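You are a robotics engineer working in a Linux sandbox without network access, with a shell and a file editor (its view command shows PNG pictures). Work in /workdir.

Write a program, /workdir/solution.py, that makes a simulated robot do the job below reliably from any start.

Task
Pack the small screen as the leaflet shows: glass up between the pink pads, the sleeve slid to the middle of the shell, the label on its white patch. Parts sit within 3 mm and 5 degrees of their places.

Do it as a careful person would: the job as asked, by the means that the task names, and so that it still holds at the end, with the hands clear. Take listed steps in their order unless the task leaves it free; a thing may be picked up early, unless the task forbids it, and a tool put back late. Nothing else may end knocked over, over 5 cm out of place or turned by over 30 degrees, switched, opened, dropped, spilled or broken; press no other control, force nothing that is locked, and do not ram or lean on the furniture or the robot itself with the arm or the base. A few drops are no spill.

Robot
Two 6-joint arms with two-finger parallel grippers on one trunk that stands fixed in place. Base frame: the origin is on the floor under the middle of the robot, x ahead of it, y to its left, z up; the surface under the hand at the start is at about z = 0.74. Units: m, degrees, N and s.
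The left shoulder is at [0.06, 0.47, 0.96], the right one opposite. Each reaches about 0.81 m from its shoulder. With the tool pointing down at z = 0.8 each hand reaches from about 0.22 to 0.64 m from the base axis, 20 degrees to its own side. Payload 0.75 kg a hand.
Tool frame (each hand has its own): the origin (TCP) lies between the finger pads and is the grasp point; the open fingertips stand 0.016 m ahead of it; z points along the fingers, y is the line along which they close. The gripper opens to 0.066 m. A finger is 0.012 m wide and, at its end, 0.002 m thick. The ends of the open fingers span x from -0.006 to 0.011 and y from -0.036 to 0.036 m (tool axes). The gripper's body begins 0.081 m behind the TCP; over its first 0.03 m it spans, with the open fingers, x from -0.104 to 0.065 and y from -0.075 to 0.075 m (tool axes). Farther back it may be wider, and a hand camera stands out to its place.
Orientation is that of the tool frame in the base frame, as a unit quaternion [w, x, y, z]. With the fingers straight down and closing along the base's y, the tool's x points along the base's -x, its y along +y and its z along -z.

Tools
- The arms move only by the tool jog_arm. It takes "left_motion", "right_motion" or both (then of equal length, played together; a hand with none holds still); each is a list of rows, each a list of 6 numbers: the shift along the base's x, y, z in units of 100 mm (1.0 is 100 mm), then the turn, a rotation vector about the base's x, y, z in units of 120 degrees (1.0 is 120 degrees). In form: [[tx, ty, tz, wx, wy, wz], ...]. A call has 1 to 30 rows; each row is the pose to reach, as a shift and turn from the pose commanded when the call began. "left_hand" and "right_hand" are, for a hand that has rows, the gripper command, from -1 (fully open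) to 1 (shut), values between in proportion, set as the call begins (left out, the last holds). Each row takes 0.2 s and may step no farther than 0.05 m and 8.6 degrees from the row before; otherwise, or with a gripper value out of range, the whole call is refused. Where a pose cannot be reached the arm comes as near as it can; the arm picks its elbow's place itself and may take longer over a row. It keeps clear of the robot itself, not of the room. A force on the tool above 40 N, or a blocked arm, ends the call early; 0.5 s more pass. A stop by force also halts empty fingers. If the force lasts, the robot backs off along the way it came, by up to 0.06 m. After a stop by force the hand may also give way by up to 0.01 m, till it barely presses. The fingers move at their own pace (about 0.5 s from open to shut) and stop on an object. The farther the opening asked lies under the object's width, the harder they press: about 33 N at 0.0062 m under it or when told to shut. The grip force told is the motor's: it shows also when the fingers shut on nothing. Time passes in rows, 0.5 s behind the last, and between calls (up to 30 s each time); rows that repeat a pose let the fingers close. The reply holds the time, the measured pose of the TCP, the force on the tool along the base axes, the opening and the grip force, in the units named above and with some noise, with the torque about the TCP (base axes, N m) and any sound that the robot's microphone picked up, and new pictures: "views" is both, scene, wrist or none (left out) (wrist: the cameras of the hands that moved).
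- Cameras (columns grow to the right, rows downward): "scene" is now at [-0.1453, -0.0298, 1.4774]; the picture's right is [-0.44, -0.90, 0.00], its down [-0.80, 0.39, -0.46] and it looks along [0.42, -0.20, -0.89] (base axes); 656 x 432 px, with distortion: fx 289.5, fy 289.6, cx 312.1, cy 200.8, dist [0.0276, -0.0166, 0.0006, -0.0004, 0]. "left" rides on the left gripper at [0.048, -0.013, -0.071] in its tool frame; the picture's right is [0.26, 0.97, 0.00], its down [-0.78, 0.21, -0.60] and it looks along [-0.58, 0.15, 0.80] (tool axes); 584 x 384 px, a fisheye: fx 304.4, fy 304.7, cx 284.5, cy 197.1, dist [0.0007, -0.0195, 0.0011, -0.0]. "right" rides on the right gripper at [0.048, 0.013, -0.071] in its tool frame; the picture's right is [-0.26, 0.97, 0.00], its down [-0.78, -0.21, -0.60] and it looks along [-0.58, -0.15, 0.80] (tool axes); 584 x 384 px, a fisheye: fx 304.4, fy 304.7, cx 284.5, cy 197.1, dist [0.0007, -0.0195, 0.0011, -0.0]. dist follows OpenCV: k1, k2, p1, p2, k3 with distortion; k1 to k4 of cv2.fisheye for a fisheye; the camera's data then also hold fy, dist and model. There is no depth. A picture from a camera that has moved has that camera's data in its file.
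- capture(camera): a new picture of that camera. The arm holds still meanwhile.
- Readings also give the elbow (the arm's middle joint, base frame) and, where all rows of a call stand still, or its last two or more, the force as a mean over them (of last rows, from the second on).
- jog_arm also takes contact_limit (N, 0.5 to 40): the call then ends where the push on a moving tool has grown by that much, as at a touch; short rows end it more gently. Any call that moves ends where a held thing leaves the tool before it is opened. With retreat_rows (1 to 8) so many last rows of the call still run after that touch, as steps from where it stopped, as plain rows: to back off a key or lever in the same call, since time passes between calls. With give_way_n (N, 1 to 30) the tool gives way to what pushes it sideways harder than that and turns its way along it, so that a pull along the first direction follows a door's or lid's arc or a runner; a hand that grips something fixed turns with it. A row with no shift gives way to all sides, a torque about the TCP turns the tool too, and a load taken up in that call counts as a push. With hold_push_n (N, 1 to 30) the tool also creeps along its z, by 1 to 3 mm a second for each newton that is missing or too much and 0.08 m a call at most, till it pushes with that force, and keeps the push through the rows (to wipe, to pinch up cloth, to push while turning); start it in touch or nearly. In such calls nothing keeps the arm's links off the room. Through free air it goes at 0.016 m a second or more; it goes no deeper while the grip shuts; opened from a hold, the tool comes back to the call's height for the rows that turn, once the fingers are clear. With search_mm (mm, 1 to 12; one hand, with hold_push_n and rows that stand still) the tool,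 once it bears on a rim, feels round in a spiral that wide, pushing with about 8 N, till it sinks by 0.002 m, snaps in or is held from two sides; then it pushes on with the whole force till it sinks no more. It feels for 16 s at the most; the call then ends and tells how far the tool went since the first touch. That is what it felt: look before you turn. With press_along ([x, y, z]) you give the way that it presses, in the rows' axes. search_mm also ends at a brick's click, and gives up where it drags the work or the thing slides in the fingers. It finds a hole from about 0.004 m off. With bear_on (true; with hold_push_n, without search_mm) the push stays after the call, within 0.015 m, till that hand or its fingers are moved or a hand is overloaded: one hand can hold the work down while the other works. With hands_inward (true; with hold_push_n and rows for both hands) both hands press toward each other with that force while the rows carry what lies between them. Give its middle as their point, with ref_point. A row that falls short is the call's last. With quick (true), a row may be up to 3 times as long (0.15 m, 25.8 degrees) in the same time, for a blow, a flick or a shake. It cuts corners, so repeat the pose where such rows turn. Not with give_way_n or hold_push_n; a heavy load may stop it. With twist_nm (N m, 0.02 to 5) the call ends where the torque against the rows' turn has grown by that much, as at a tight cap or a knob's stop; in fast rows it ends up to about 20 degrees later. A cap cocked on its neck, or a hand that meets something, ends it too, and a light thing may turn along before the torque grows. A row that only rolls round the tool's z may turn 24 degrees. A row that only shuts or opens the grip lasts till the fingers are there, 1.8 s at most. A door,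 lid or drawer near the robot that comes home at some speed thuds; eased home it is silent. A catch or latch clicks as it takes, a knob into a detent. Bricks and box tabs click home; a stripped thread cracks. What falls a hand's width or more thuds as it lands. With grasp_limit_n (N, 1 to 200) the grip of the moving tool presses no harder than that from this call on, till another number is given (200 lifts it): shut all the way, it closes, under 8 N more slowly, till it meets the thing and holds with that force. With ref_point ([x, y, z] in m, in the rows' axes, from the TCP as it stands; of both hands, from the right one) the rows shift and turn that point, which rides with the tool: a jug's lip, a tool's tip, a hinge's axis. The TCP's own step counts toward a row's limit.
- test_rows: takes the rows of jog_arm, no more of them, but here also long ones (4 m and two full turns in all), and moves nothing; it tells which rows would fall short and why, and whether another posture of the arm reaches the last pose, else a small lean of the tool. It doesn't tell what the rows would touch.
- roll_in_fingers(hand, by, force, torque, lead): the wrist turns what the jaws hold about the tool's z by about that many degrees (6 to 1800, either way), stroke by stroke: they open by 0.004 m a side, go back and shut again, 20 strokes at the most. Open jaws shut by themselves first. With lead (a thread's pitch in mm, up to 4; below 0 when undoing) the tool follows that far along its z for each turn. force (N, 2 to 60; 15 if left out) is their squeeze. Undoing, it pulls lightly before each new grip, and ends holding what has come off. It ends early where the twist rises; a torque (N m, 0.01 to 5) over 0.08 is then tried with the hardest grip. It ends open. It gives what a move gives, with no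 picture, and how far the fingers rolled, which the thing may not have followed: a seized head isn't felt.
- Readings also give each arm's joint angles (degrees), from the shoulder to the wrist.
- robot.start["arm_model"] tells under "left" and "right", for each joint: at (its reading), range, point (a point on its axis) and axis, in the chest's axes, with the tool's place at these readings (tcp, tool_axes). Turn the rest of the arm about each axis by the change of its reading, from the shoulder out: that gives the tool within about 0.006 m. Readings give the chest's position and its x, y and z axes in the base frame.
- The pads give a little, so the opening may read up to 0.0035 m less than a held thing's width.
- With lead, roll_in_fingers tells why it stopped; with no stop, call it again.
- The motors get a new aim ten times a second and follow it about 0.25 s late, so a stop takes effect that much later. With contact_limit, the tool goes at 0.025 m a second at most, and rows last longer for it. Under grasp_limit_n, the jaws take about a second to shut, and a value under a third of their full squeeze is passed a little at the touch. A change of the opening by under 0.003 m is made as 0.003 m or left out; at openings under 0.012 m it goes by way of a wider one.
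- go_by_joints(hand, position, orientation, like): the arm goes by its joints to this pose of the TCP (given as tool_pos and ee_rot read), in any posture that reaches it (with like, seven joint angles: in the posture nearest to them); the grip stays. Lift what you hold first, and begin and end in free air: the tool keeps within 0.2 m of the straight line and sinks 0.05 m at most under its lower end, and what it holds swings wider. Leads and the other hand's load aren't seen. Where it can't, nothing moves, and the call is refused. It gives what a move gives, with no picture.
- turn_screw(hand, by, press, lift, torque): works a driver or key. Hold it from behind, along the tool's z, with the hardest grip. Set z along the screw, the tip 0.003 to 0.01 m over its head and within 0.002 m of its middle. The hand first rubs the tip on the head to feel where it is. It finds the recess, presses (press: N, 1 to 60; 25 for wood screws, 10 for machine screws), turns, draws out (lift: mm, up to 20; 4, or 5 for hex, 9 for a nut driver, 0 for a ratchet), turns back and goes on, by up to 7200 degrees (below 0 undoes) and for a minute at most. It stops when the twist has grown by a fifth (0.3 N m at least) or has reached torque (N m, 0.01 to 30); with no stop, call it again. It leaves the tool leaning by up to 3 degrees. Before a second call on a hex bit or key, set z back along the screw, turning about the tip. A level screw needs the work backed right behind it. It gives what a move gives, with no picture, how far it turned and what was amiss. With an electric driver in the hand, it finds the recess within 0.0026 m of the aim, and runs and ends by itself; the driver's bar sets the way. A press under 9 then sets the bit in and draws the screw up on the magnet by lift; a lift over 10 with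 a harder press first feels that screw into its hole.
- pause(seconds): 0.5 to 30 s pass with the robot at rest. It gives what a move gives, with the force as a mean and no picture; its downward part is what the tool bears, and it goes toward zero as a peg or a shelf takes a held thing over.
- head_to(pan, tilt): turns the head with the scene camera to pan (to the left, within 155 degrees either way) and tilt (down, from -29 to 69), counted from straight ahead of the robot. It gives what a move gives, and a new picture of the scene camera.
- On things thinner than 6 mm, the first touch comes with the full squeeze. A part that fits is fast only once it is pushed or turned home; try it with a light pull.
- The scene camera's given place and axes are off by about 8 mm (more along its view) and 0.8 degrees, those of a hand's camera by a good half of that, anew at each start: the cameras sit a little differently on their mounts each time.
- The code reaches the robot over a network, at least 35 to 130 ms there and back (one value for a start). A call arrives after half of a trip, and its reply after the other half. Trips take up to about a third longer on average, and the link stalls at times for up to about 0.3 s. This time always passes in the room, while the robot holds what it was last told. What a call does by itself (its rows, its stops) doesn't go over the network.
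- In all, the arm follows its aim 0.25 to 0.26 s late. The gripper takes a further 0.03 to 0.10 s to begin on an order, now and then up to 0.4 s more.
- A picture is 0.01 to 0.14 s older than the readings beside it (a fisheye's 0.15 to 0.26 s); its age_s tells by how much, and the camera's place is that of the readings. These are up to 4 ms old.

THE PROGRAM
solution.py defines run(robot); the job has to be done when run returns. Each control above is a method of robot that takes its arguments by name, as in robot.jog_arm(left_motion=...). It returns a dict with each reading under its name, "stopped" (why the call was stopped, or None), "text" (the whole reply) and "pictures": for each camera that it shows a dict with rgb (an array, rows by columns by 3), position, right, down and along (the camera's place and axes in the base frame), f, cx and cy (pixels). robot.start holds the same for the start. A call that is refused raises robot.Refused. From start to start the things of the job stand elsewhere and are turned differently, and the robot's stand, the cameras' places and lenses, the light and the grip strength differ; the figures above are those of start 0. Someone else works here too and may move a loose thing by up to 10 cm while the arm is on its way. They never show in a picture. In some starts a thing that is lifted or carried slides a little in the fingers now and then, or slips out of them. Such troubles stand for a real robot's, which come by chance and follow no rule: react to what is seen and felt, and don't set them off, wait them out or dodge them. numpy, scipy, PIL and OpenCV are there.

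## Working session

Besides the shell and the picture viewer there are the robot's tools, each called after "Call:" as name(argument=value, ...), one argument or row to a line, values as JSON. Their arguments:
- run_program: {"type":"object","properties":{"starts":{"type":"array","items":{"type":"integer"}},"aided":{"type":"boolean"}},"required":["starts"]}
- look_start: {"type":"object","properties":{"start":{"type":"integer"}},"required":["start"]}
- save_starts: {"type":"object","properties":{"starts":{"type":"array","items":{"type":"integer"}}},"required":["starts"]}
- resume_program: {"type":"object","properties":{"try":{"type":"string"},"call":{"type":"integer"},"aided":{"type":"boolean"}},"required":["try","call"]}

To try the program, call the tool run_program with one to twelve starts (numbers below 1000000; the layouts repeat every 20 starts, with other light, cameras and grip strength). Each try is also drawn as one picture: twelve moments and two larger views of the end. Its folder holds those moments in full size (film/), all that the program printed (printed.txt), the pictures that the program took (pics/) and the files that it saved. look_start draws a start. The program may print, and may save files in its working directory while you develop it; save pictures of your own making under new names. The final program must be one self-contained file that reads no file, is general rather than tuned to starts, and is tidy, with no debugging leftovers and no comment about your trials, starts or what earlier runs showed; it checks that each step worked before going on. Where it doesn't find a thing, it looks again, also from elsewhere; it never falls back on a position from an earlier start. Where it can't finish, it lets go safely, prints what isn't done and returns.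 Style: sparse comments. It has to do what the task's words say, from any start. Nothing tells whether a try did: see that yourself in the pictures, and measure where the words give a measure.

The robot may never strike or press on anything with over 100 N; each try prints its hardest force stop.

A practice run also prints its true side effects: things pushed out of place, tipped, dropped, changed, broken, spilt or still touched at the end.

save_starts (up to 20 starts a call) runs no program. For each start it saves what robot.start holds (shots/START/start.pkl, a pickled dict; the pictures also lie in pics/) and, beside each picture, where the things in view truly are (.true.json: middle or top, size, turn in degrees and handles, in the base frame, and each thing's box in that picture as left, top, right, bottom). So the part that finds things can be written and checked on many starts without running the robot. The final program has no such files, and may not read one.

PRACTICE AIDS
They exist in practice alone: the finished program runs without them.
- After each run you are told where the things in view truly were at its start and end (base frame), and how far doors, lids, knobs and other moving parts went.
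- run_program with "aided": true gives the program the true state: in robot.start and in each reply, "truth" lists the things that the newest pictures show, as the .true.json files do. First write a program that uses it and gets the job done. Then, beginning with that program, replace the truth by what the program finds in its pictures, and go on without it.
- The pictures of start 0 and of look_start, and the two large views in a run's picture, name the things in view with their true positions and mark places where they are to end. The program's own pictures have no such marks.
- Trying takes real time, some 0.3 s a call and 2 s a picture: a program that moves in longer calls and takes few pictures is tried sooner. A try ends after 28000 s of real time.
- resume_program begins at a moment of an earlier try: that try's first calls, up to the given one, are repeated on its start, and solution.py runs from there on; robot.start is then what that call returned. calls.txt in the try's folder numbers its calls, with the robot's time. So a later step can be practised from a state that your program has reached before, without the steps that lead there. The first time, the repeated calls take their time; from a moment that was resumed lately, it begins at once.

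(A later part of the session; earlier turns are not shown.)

View /workdir/v/scenes0.png

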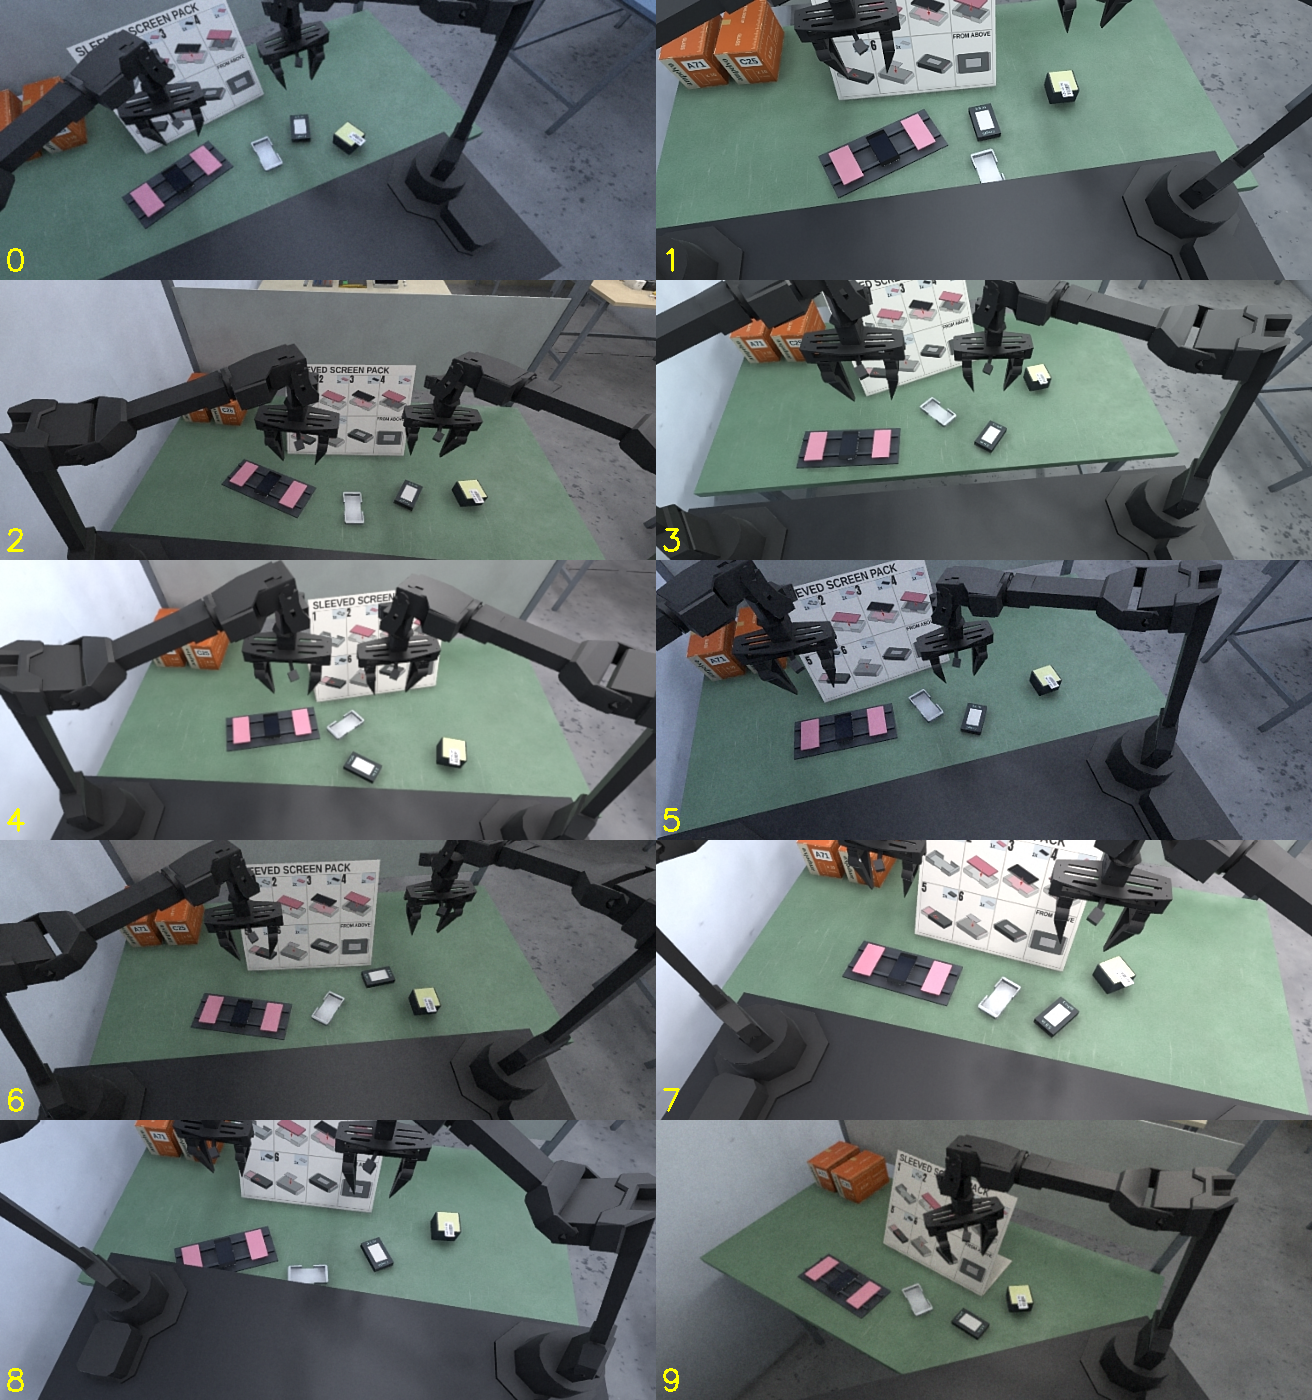

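View /workdir/v/scenes1.png

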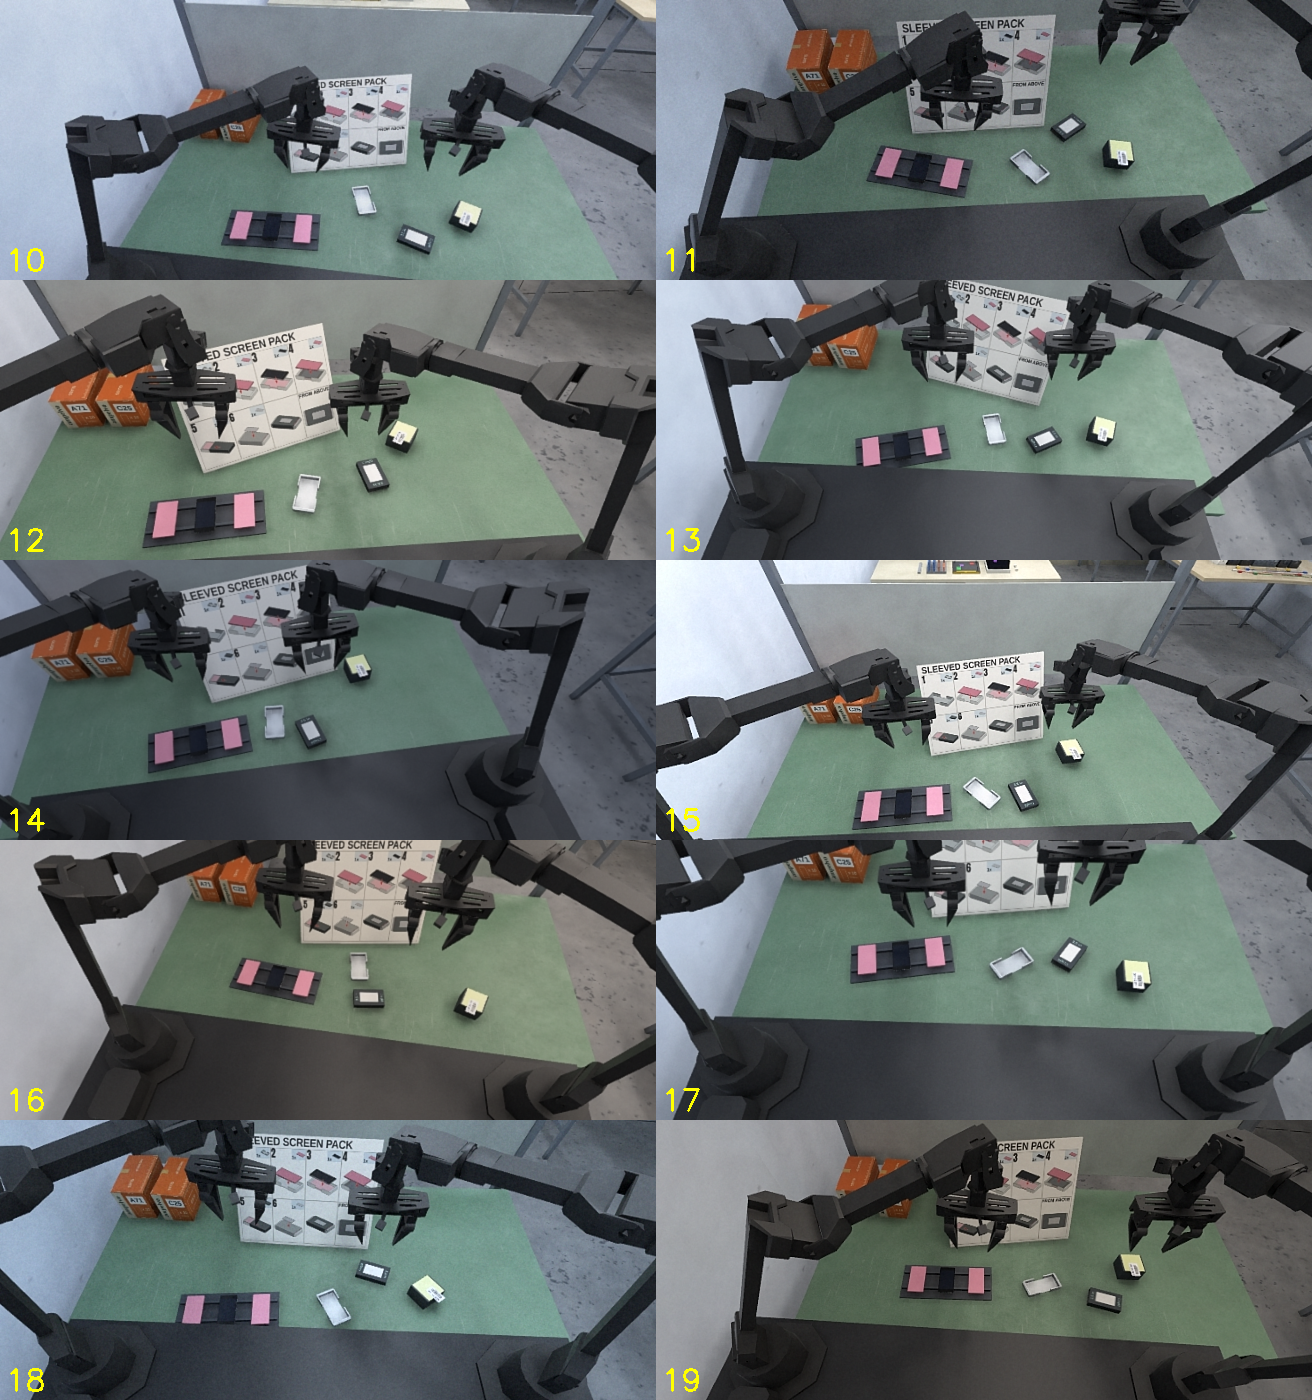

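```bash
cd /workdir; mkdir -p dev; cat > dev/base.py <<'E'
import numpy as np, cv2, pickle
from scipy.spatial.transform import Rotation as Rot
np.set_printoptions(precision=4,suppress=True,linewidth=160)
def qR(q): return Rot.from_quat([q[1],q[2],q[3],q[0]]).as_matrix()
def Rz(a): return Rot.from_euler('z',a,degrees=True).as_matrix()
def Ry(a): return Rot.from_euler('y',a,degrees=True).as_matrix()
def Rx(a): return Rot.from_euler('x',a,degrees=True).as_matrix()
DOWN=np.diag([-1.,1,-1])
def down(yaw=0,pitch=0): return Rz(yaw)@Ry(-pitch)@DOWN
class B:
    def __init__(s,robot):
        s.r=robot; s.last=robot.start; s.log=[]
        s.cmd={h:[np.array(s.last[h+'_tool_pos']),qR(s.last[h+'_ee_rot'])] for h in('left','right')}
    def pose(s,h): return np.array(s.last[h+'_tool_pos']),qR(s.last[h+'_ee_rot'])
    def upd(s,r):
        l=dict(s.last); l.update(r); s.last=l; s.log.append(r); return r
    def move(s,h,p=None,R=None,step=0.03,hold=1,grip=None,verbose=True,**kw):
        p0,R0=s.cmd[h]
        p=p0 if p is None else np.array(p,float); R=R0 if R is None else R
        d=p-p0; w=Rot.from_matrix(R@R0.T).as_rotvec(degrees=True)
        n=int(max(1,np.ceil(np.linalg.norm(d)/step),np.ceil(np.linalg.norm(w)/7)))
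        if n+hold>30:
            s.move(h,p0+d/2,Rot.from_rotvec(w/2,degrees=True).as_matrix()@R0,step,0,grip)
            return s.move(h,p,R,step,hold,grip,**kw)
        rows=[list(map(float,np.r_[d*10,w/120]*min(1,(i+1)/n))) for i in range(n+hold)]
        a={h+'_motion':rows}
        if grip is not None: a[h+'_hand']=grip
        r=s.upd(s.r.jog_arm(**a,**kw))
        s.cmd[h]=[p,R]
        pm,Rm=s.pose(h)
        if verbose: print(h,'t',r['t'],'cmd',p,'err',(pm-p)*1000,'rot',Rot.from_matrix(Rm@R.T).as_rotvec(degrees=True).round(2),'F',r[h+'_ft_force'],'w',r[h+'_width'],r[h+'_grip_force'],r['stopped'])
        return r
    def cap(s,c):
        r=s.r.capture(camera=c); s.upd(r); return r
    def save(s,n='log.pkl'): pickle.dump(s.log,open(n,'wb'))
E
cat dev/base.py > solution.py; cat >> solution.py <<'E'
def run(robot):
    b=B(robot)
    print(robot.start.keys()); print(robot.start.get('truth'))
    r=b.move('right',[0.33,-0.35,1.0],down()); print(r['text']); print(r.keys())
    for y in (0.10,0.0,-0.10):
        for z in (0.98,0.9):
            b.move('left',[0.50,y,z],down(5,30),hold=2); r=b.cap('left')
    print(r['text']); print(r.keys())
    b.move('left',[0.42,0.12,0.85],down(17,-20),hold=2); b.cap('left')
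    b.move('left',[0.41,0.121,0.80],down(17,0),hold=2); b.cap('left')
    b.move('left',[0.38,0.121,0.78],down(17,20),hold=2); b.cap('left')
    b.move('left',[0.35,0.3,1.0],down(),hold=2)
    b.move('right',[0.388,-0.142,0.85],down(2,-20),hold=2); b.cap('right')
    b.move('right',[0.388,-0.142,0.79],down(2,0),hold=2); b.cap('right')
    b.move('right',[0.388,-0.142,0.79],down(60,0),hold=2); b.cap('right')
    b.move('right',[0.388,-0.142,0.79],down(90,20),hold=2); b.cap('right')
    b.move('right',[0.40,-0.265,0.80],down(-21,0),hold=2); b.cap('right')
    b.move('right',[0.35,-0.245,0.78],down(-21,30),hold=2); b.cap('right')
    b.move('right',[0.33,-0.3,0.86],down(0,0),hold=2); b.cap('right')
    b.move('right',[0.29,-0.40,0.83],down(20,0),hold=2); b.cap('right')
    b.move('right',[0.29,-0.40,0.83],down(80,0),hold=2); b.cap('right')
    b.cap('scene')
    b.save()
E
```

```text
(no output)
```

Call:
run_program(
  starts=[0],
  aided=true,
)

```text
start 0: the program ran to its end; ended at 44 s after 39 calls; force stops 1, the hardest at 48 N; side effects: none; picture: runs/003_start0/film.png
truly, at the start (base frame, m): moulded screen shell middle [0.388, -0.142, 0.747], turned -178.0 degrees; foam pad middle [0.439, 0.03, 0.756], turned 17.0 degrees; small phone screen middle [0.41, 0.121, 0.756], turned 17.0 degrees; foam pad middle [0.382, 0.211, 0.756], turned 17.0 degrees; card sleeve middle [0.432, -0.275, 0.749], turned -21.0 degrees; sleeve label middle [0.295, -0.397, 0.785], turned 20.0 degrees; ribbed pad rest middle [0.41, 0.121, 0.747], turned -73.0 degrees; label block middle [0.32, -0.388, 0.762], turned -70.0 degrees; sleeve leaflet middle [0.68, -0.005, 0.873], turned -80.0 degrees
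truly, at the end (base frame, m): moulded screen shell middle [0.374, -0.074, 0.747], turned -177.0 degrees; foam pad middle [0.439, 0.03, 0.756], turned 17.0 degrees; small phone screen middle [0.41, 0.121, 0.756], turned 17.0 degrees; foam pad middle [0.376, 0.221, 0.756], turned 9.0 degrees; card sleeve middle [0.432, -0.275, 0.749], turned -21.0 degrees; sleeve label middle [0.295, -0.397, 0.785], turned 20.0 degrees; label block middle [0.32, -0.388, 0.762], turned -70.0 degrees; ribbed pad rest middle [0.41, 0.121, 0.747], turned -73.0 degrees; sealed ampelvo carton middle [0.767, 0.385, 0.791], turned -93.0 degrees
uth', 'pictures'])
left t 3.8 cmd [0.5  0.1  0.98] err [ 0.3 -1.7 -8.3] rot [ 0.51  0.81 -0.82] F [2.7, -3.4, -0.5] w 0.0659 0.1 None
left t 5.5 cmd [0.5 0.1 0.9] err [-0.6 -0.7  7.5] rot [-0.64 -0.3  -0.79] F [0.0, -0.5, 1.4] w 0.0659 0.1 None
left t 7.2 cmd [0.5  0.   0.98] err [ 1.  13.2 -9.8] rot [ 0.14  0.07 -0.21] F [-2.6, 3.1, 1.1] w 0.0659 0.1 None
left t 8.9 cmd [0.5 0.  0.9] err [ -1.4  15.  -24.6] rot [ 1.03  0.94 -0.56] F [6.4, -7.9, -1.0] w 0.0659 0.1 None
left t 10.0 cmd [ 0.5  -0.1   0.98] err [ -0.7  92.  -73.2] rot [ 0.11 -0.04 -0.1 ] F [-2.5, 3.8, 0.1] w 0.0659 0.0 None
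left t 11.7 cmd [ 0.5 -0.1  0.9] err [ -2.3  93.4 -79.2] rot [ 0.54  0.45 -0.46] F [3.5, -5.0, 0.3] w 0.0659 0.0 None
taken
dict_keys(['stopped', 'text', 'taken', 'truth', 'pictures'])
left t 14.4 cmd [0.42 0.12 0.85] err [ -4.1  92.  -73.3] rot [0.36 0.22 0.46] F [4.8, -2.0, -1.8] w 0.0659 0.0 None
left t 15.8 cmd [0.41  0.121 0.8  ] err [  1.4  92.6 -27.3] rot [-2.6   5.76  0.17] F [-3.6, 1.9, 1.4] w 0.063 0.0 stopped in row 4 (left hand): the force on the tool passed its limit at 48 N (the readings are from after the stop); the commanded pose is now the measured one
left t 17.5 cmd [0.38  0.121 0.78 ] err [ 24.1  94.7 -10.1] rot [-3.62  3.18 -0.6 ] F [6.0, 0.9, 18.7] w 0.0632 1.1 None
left t 20.5 cmd [0.35 0.3  1.  ] err [  2.9  88.7 -31.1] rot [-1.26  7.57 -0.11] F [-0.1, -0.7, -2.1] w 0.063 0.0 None
right t 23.3 cmd [ 0.388 -0.142  0.85 ] err [-0.8 -2.3 -2.3] rot [-0.53  0.16 -0.39] F [-3.3, -4.3, 0.2] w 0.0659 0.1 None
right t 25.0 cmd [ 0.388 -0.142  0.79 ] err [-2.1 -3.7 -9.5] rot [-0.93  1.01 -0.17] F [3.6, 1.8, -2.3] w 0.0659 0.0 None
right t 27.9 cmd [ 0.388 -0.142  0.79 ] err [-4.5 -3.7 -8.9] rot [-0.86  1.49 -0.25] F [1.3, 0.9, -1.7] w 0.0659 0.0 None
right t 30.2 cmd [ 0.388 -0.142  0.79 ] err [-4.2  0.1 -8.6] rot [-0.72  1.88  0.08] F [2.2, 3.4, -2.1] w 0.0659 0.1 None
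right t 34.6 cmd [ 0.4   -0.265  0.8  ] err [-6.5  0.6 -5.1] rot [-0.91  0.75  0.72] F [-1.1, -0.5, -1.3] w 0.0659 0.0 None
right t 36.7 cmd [ 0.35  -0.245  0.78 ] err [1.  1.4 4.3] rot [ 0.13 -0.33 -0.18] F [0.6, 0.1, 1.7] w 0.0659 0.1 None
right t 39.0 cmd [ 0.33 -0.3   0.86] err [-5.6 -0.8 -3.4] rot [-0.69  0.92 -0.11] F [-0.8, 1.3, -2.2] w 0.0659 0.0 None
right t 40.9 cmd [ 0.29 -0.4   0.83] err [-0.8  3.9  2.1] rot [ 0.28  0.4  -0.19] F [2.8, 1.1, -0.8] w 0.0659 0.1 None
right t 43.8 cmd [ 0.29 -0.4   0.83] err [-3.1  2.3  2. ] rot [ 0.51  1.18 -0.3 ] F [1.0, 1.6, -0.9] w 0.0659 0.1 None
```

```bash
cd /workdir; ls runs/003_start0 runs/003_start0/pics | head -70 | tr '\n' ' '; head -c 5000 runs/003_start0/printed.txt | cut -c1-600; cat runs/003_start0/calls.txt | cut -c1-200 | head -20; python3 -c "
import pickle
L=pickle.load(open('runs/003_start0/log.pkl','rb'))
for i in (7,9,11,15): print(i,L[i]['text']);print()
"
```

```text
runs/003_start0: calls.txt film film.png log.pkl pics printed.txt solution.py  runs/003_start0/pics: 000_left.json 000_left.png 000_right.json 000_right.png 000_scene.json 000_scene.png 003_left.json 003_left.png 006_left.json 006_left.png 008_left.json 008_left.png 010_left.json 010_left.png 012_left.json 012_left.png 015_left.json 015_left.png 017_left.json 017_left.png 019_left.json 019_left.png 022_left.json 022_left.png 026_right.json 026_right.png 028_right.json 028_right.png 030_right.json 030_right.png 033_right.json 033_right.png 035_right.json 035_right.png 038_right.json 038_right.png 040_right.json 040_right.png 042_right.json 042_right.png 045_right.json 045_right.png 046_scene.json 046_scene.png dict_keys(['stopped', 'text', 't', 'left_tool_pos', 'left_ee_rot', 'left_ft_force', 'left_torque', 'left_width', 'left_grip_force',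 'left_joint angles', 'left_elbow', 'right_tool_pos', 'right_ee_rot', 'right_ft_force', 'right_torque', 'right_width', 'right_grip_force', 'right_joint angles', 'right_elbow', 'chest position', 'chest axes', 'head pan, tilt', 'truth', 'pictures', 'arm_model'])
[{'name': 'moulded screen shell', 'centre': [0.388, -0.142, 0.747], 'size': [0.114, 0.056, 0.014], 'yaw': -178.0, 'tilt': 0, 'foot_top_z': [0.74, 0.754]}, {'name': 'foam pad', 'centre': [0.439, 0.03, 0.756], 'size': [0.098, 0.049, 0.004], 'yaw': 17.0, 'tilt': 0, 'foot_top_z': [0.754, 0.758]}, {'name': 'small phone screen', 'centre': [0.41, 0.121, 0.756], 'size': [0.098, 0.049, 0.004], 'yaw': 17.0, 'tilt': 0, 'foot_top_z': [0.754, 0.757]}, {'name': 'foam pad', 'centre': [0.382, 0.211, 0.756], 'size': [0.098, 0.049, 0.004], 'yaw': 17.0, 'tilt': 0, 'foot_top_z': [0.754, 0.758]}, {'name': 'card sl
right t 1.6 cmd [ 0.33 -0.35  1.  ] err [0.6 2.8 1.3] rot [ 0.    0.23 -0.11] F [3.3, 1.6, 1.0] w 0.0659 0.0 None
t: 1.6
left_tool_pos: [0.3503, 0.0413, 0.9766]
left_ee_rot: [-0.006, 0.003, 1.0, 0.009]
left_ft_force: [1.9, -1.4, 0.4]
left_torque: [0.01, -0.02, 0.0]
left_width: 0.0659
left_grip_force: 0.1
left_joint angles: [55.9, 35.3, 0.0, 53.5, 0.1, 92.4, 55.6]
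left_elbow: [0.185, 0.286, 1.17]
right_tool_pos: [0.3306, -0.3472, 1.0013]
right_ee_rot: [-0.002, 0.001, 1.0, 0.0]
right_ft_force: [3.3, 1.6, 1.0]
right_torque: [-0.04, -0.02, -0.05]
right_width: 0.0659
right_grip_force: 0.0
right_joint angles: [24.3, -10.3, 0.0, 112.7, 0.1, 77.8, 24.3]
right_elbow: [0.0652, -0.468, 1.266]
right joints allow a turn about the tool's z of: [150.0, -200.0]
chest position: [-0.0, 0.0001, 0.9601]
chest axes: [[1.0, 0.0, 0.0], [0.0, 1.0, 0.0], [0.0, 0.0, 1.0]]
head pan, tilt: [-25.8, 62.5]
dict_keys(['stopped', 'text', 't', 'left_tool_pos', 'left_ee_rot', 'left_ft_force', 'left_torque', 'left_width', 'left_grip_force', 'left_joint angles', 'left_elbow', 'right_tool_pos', 'right_ee_rot', 'right_ft_force', 'right_torque', 'right_width', 'right_grip_force', 'right_joint angles', 'right_elbow', "right joints allow a turn about the tool's z of", 'chest position', 'chest axes', 'head pan, tilt', 'truth', 'pictures'])
left t 3.8 cmd [0.5  0.1  0.98] err [ 0.3 -1.7 -8.3] rot [ 0.51  0.81 -0.82] F [2.7, -3.4, -0.5] w 0.0659 0.1 None
left t 5.5 cmd [0.5 0.1 0.9] err [-0.6 -0.7  7.5] rot [-0.64 -0.3  -0.79] F [0.0, -0.5, 1.4] w 0.0659 0.1 None
left t 7.2 cmd [0.5  0.   0.98] err [ 1.  13.2 -9.8] rot [ 0.14  0.07 -0.21] F [-2.6, 3.1, 1.1] w 0.0659 0.1 None
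left t 8.9 cmd [0.5 0.  0.9] err [ -1.4  15.  -24.6] rot [ 1.03  0.94 -0.56] F [6.4, -7.9, -1.0] w 0.0659 0.1 None
left t 10.0 cmd [ 0.5  -0.1   0.98] err [ -0.7  92.  -73.2] rot [ 0.11 -0.04 -0.1 ] F [-2.5, 3.8, 0.1] w 0.0659 0.0 None
left t 11.7 cmd [ 0.5 -0.1  0.9] err [ -2.3  93.4 -79.2] rot [ 0.54  0.45 -0.46] F [3.5, -5.0, 0.3] w 0.0659 0.0 None
taken
dict_keys(['stopped', 'text', 'taken', 'truth', 'pictures'])
left t 14.4 cmd [0.42 0.12 0.85] err [ -4.1  92.  -73.3] rot [0.36 0.22 0.46] F [4.8, -2.0, -1.8] w 0.0659 0.0 None
left t 15.8 cmd [0.41  0.121 0.8  ] err [  1.4  92.6 -27.3] rot [-2.6   5.76  0.17] F [-3.6, 1.9, 1.4] w 0.063 0.0 stopped in row 4 (left hand): the force on the tool passed its limit at 48 N (the readings are from after the stop); the commanded pose is now the measured one
left t 17.5 cmd [0.38  0.121 0.78 ] err [ 24.1  94.7 -10.1] rot [-3.62  3.18 -0.6 ] F [6.0, 0.9, 18.7] w 0.0632 1.1 None
left t 20.5 cmd [0.35 0.3  1.  ] err [  2.9  88.7 -31.1] rot [-1.26  7.57 -0.11] F [-0.1, -0.7, -2.1] w 0.063 0.0 None
right t 23.3 cmd [ 0.388 -0.142  0.85 ] err [-0.8 -2.3 -2.3] rot [-0.53  0.16 -0.39] F [-3.3, -4.3, 0.2] w 0.0659 0.1 None
right t 25.0 cmd [ 0.388 -0.142  0.79 ] err [-2.1 -3.7 -9.5] rot [-0.93  1.01 -0.17] F [3.6, 1.8, -2.3] w 0.0659 0.0 None
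right t 27.9 cmd [ 0.388 -0.142  0.79 ] err [-4.5 -3.7 -8.9] rot [-0.86  1.49 -0.25] F [1.3, 0.9, -1.7] w 0.0659 0.0 None
right t 30.2 cmd [ 0.388 -0.142  0.79 ] err [-4.2  0.1 -8.6] rot [-0.72  1.88  0.08] F [2.2, 3.4, -2.1] w 0.0659 0.1 None
right t 34.6 cmd [ 0.4   -0.265  0.8  ] err [-6.5  0.6 -5.1] rot [-0.91  0.75  0.72] F [-1.1, -0.5, -1.3] w 0.
1 1.6 s jog_arm
2 3.8 s jog_arm
3 3.9 s capture
4 5.5 s jog_arm
5 5.5 s capture
6 7.2 s jog_arm
7 7.2 s capture
8 8.9 s jog_arm
9 8.9 s capture
10 10.0 s jog_arm
11 10.1 s capture
12 11.7 s jog_arm
13 11.8 s capture
14 14.4 s jog_arm
15 14.5 s capture
16 15.8 s jog_arm
17 15.9 s capture
18 17.5 s jog_arm
19 17.5 s capture
20 20.5 s jog_arm
7 t: 8.9
left_tool_pos: [0.4986, 0.015, 0.8754]
left_ee_rot: [0.251, -0.035, 0.967, 0.019]
left_ft_force: [6.4, -7.9, -1.0]
left_mean force: [5.75, -7.71, -0.77]
left_torque: [0.02, 0.06, -0.03]
left_width: 0.0659
left_grip_force: 0.1
left_joint angles: [53.7, 54.9, 0.0, 41.6, -26.7, 70.1, 64.1]
left_elbow: [0.2251, 0.244, 1.0841]
right_tool_pos: [0.3299, -0.348, 1.0011]
right_ee_rot: [-0.002, 0.001, 1.0, 0.0]
right_ft_force: [2.1, 1.4, 0.0]
right_mean force: [2.39, 1.37, 0.31]
right_torque: [0.01, -0.01, -0.05]
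right_width: 0.0659
right_grip_force: 0.1
right_joint angles: [24.2, -10.4, 0.0, 112.9, 0.2, 77.7, 24.3]
right_elbow: [0.064, -0.468, 1.266]
left joints allow a turn about the tool's z of: [240.0, -110.0]
chest position: [-0.0, 0.0001, 0.9601]
chest axes: [[1.0, 0.0, 0.0], [0.0, 1.0, 0.0], [0.0, 0.0, 1.0]]
head pan, tilt: [-25.8, 62.5]

9 t: 10.0
left_tool_pos: [0.4993, -0.008, 0.9068]
left_ee_rot: [0.259, -0.041, 0.965, 0.012]
left_ft_force: [-2.5, 3.8, 0.1]
left_torque: [-0.03, -0.07, 0.03]
left_width: 0.0659
left_grip_force: 0.0
left_joint angles: [55.1, 65.4, 0.0, 15.3, -25.8, 83.9, 59.0]
left_elbow: [0.2299, 0.2261, 1.031]
left hand out of reach, approached as far as the arm can: row 2 (row 2: the arm is stretched; short by 0.022 m and 0.0 degrees)
right_tool_pos: [0.3298, -0.3481, 1.001]
right_ee_rot: [-0.002, 0.001, 1.0, 0.0]
right_ft_force: [2.2, 1.2, 1.3]
right_torque: [0.0, -0.05, -0.03]
right_width: 0.0659
right_grip_force: 0.0
right_joint angles: [24.2, -10.4, 0.0, 113.0, 0.2, 77.7, 24.3]
right_elbow: [0.064, -0.468, 1.266]
left joints allow a turn about the tool's z of: [230.0, -110.0]
chest position: [-0.0, 0.0001, 0.9601]
chest axes: [[1.0, 0.0, 0.0], [0.0, 1.0, 0.0], [0.0, 0.0, 1.0]]
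head pan, tilt: [-25.8, 62.5]

11 t: 11.7
left_tool_pos: [0.4977, -0.0066, 0.8208]
left_ee_rot: [0.255, -0.037, 0.966, 0.015]
left_ft_force: [3.5, -5.0, 0.3]
left_mean force: [4.42, -6.08, -1.17]
left_torque: [0.05, 0.07, 0.03]
left_width: 0.0659
left_grip_force: 0.0
left_joint angles: [55.1, 64.2, 0.0, 34.0, -27.5, 68.7, 66.6]
left_elbow: [0.2288, 0.2269, 1.0371]
right_tool_pos: [0.3297, -0.3482, 1.001]
right_ee_rot: [-0.002, 0.001, 1.0, 0.0]
right_ft_force: [2.6, 1.0, 0.1]
right_mean force: [2.28, 1.51, 0.47]
right_torque: [-0.03, -0.02, -0.02]
right_width: 0.0659
right_grip_force: 0.1
right_joint angles: [24.2, -10.5, 0.0, 113.0, 0.2, 77.7, 24.2]
right_elbow: [0.064, -0.468, 1.266]
left joints allow a turn about the tool's z of: [240.0, -100.0]
chest position: [-0.0, 0.0001, 0.9601]
chest axes: [[1.0, 0.0, 0.0], [0.0, 1.0, 0.0], [0.0, 0.0, 1.0]]
head pan, tilt: [-25.8, 62.5]

15 t: 15.8
left_tool_pos: [0.4114, 0.2136, 0.7727]
left_ee_rot: [-0.053, -0.149, 0.987, -0.015]
left_ft_force: [-3.6, 1.9, 1.4]
left_torque: [0.01, -0.05, 0.01]
left_width: 0.063
left_grip_force: 0.0
left_joint angles: [33.6, 35.3, 0.0, 96.3, 6.9, 52.0, 46.3]
left_elbow: [0.2449, 0.3469, 1.17]
right_tool_pos: [0.3303, -0.3481, 1.0009]
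right_ee_rot: [-0.001, 0.001, 1.0, 0.001]
right_ft_force: [1.9, 0.3, 0.1]
right_torque: [-0.05, 0.04, -0.01]
right_width: 0.0659
right_grip_force: 0.0
right_joint angles: [24.2, -10.5, 0.0, 113.0, 0.2, 77.6, 24.2]
right_elbow: [0.064, -0.468, 1.266]
left joints allow a turn about the tool's z of: [220.0, -130.0]
chest position: [-0.0, 0.0001, 0.9601]
chest axes: [[1.0, 0.0, 0.0], [0.0, 1.0, 0.0], [0.0, 0.0, 1.0]]
head pan, tilt: [-25.8, 62.5]
stops so far: 1, the hardest at 48 N
stopped in row 4 (left hand): the force on the tool passed its limit at 48 N (the readings are from after the stop); the commanded pose is now the measured one
```

View /workdir/runs/003_start0/film.png

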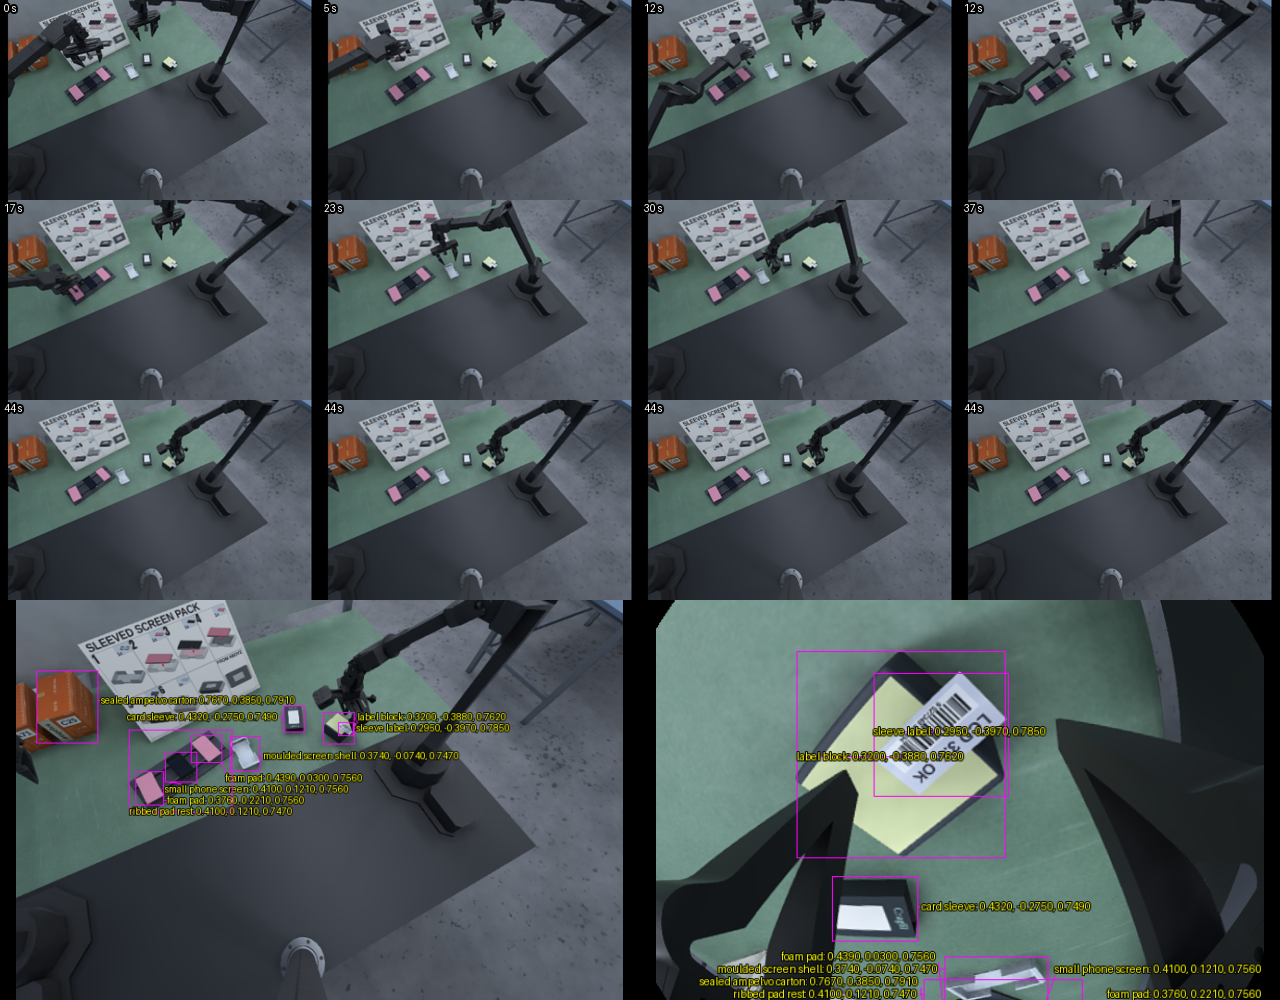

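```bash
cd /workdir; cat > dev/mont.py <<'E'
import sys,cv2,numpy as np,glob,os
def mont(files,out,cols=2,scale=1.0,rot=False,crop=None):
    ims=[]
    for f in files:
        im=cv2.imread(f) if isinstance(f,str) else f
        if crop: im=im[crop[1]:crop[3],crop[0]:crop[2]]
        if rot: im=im[::-1,::-1].copy()
        im=cv2.resize(im,None,fx=scale,fy=scale,interpolation=cv2.INTER_CUBIC if scale>1 else cv2.INTER_AREA)
        if isinstance(f,str): cv2.putText(im,os.path.basename(f)[:-4],(3,14),0,0.5,(0,255,255),1)
        ims.append(im)
    H=max(i.shape[0] for i in ims);W=max(i.shape[1] for i in ims)
    ims=[cv2.copyMakeBorder(i,0,H-i.shape[0],0,W-i.shape[1],0) for i in ims]
    while len(ims)%cols: ims.append(np.zeros_like(ims[0]))
    cv2.imwrite(out,np.vstack([np.hstack(ims[r:r+cols]) for r in range(0,len(ims),cols)]))
E
cd dev; python3 -c "
from mont import *
d='../runs/003_start0/pics/'
mont([d+'003_left.png',d+'008_left.png'],'../v/a.png',1,2,rot=True)
mont([d+f'{n:03d}_right.png' for n in (26,28,30,33,35,38,40,42)],'../v/b.png',2,1.15,rot=True)
"
```

```text
(no output)
```

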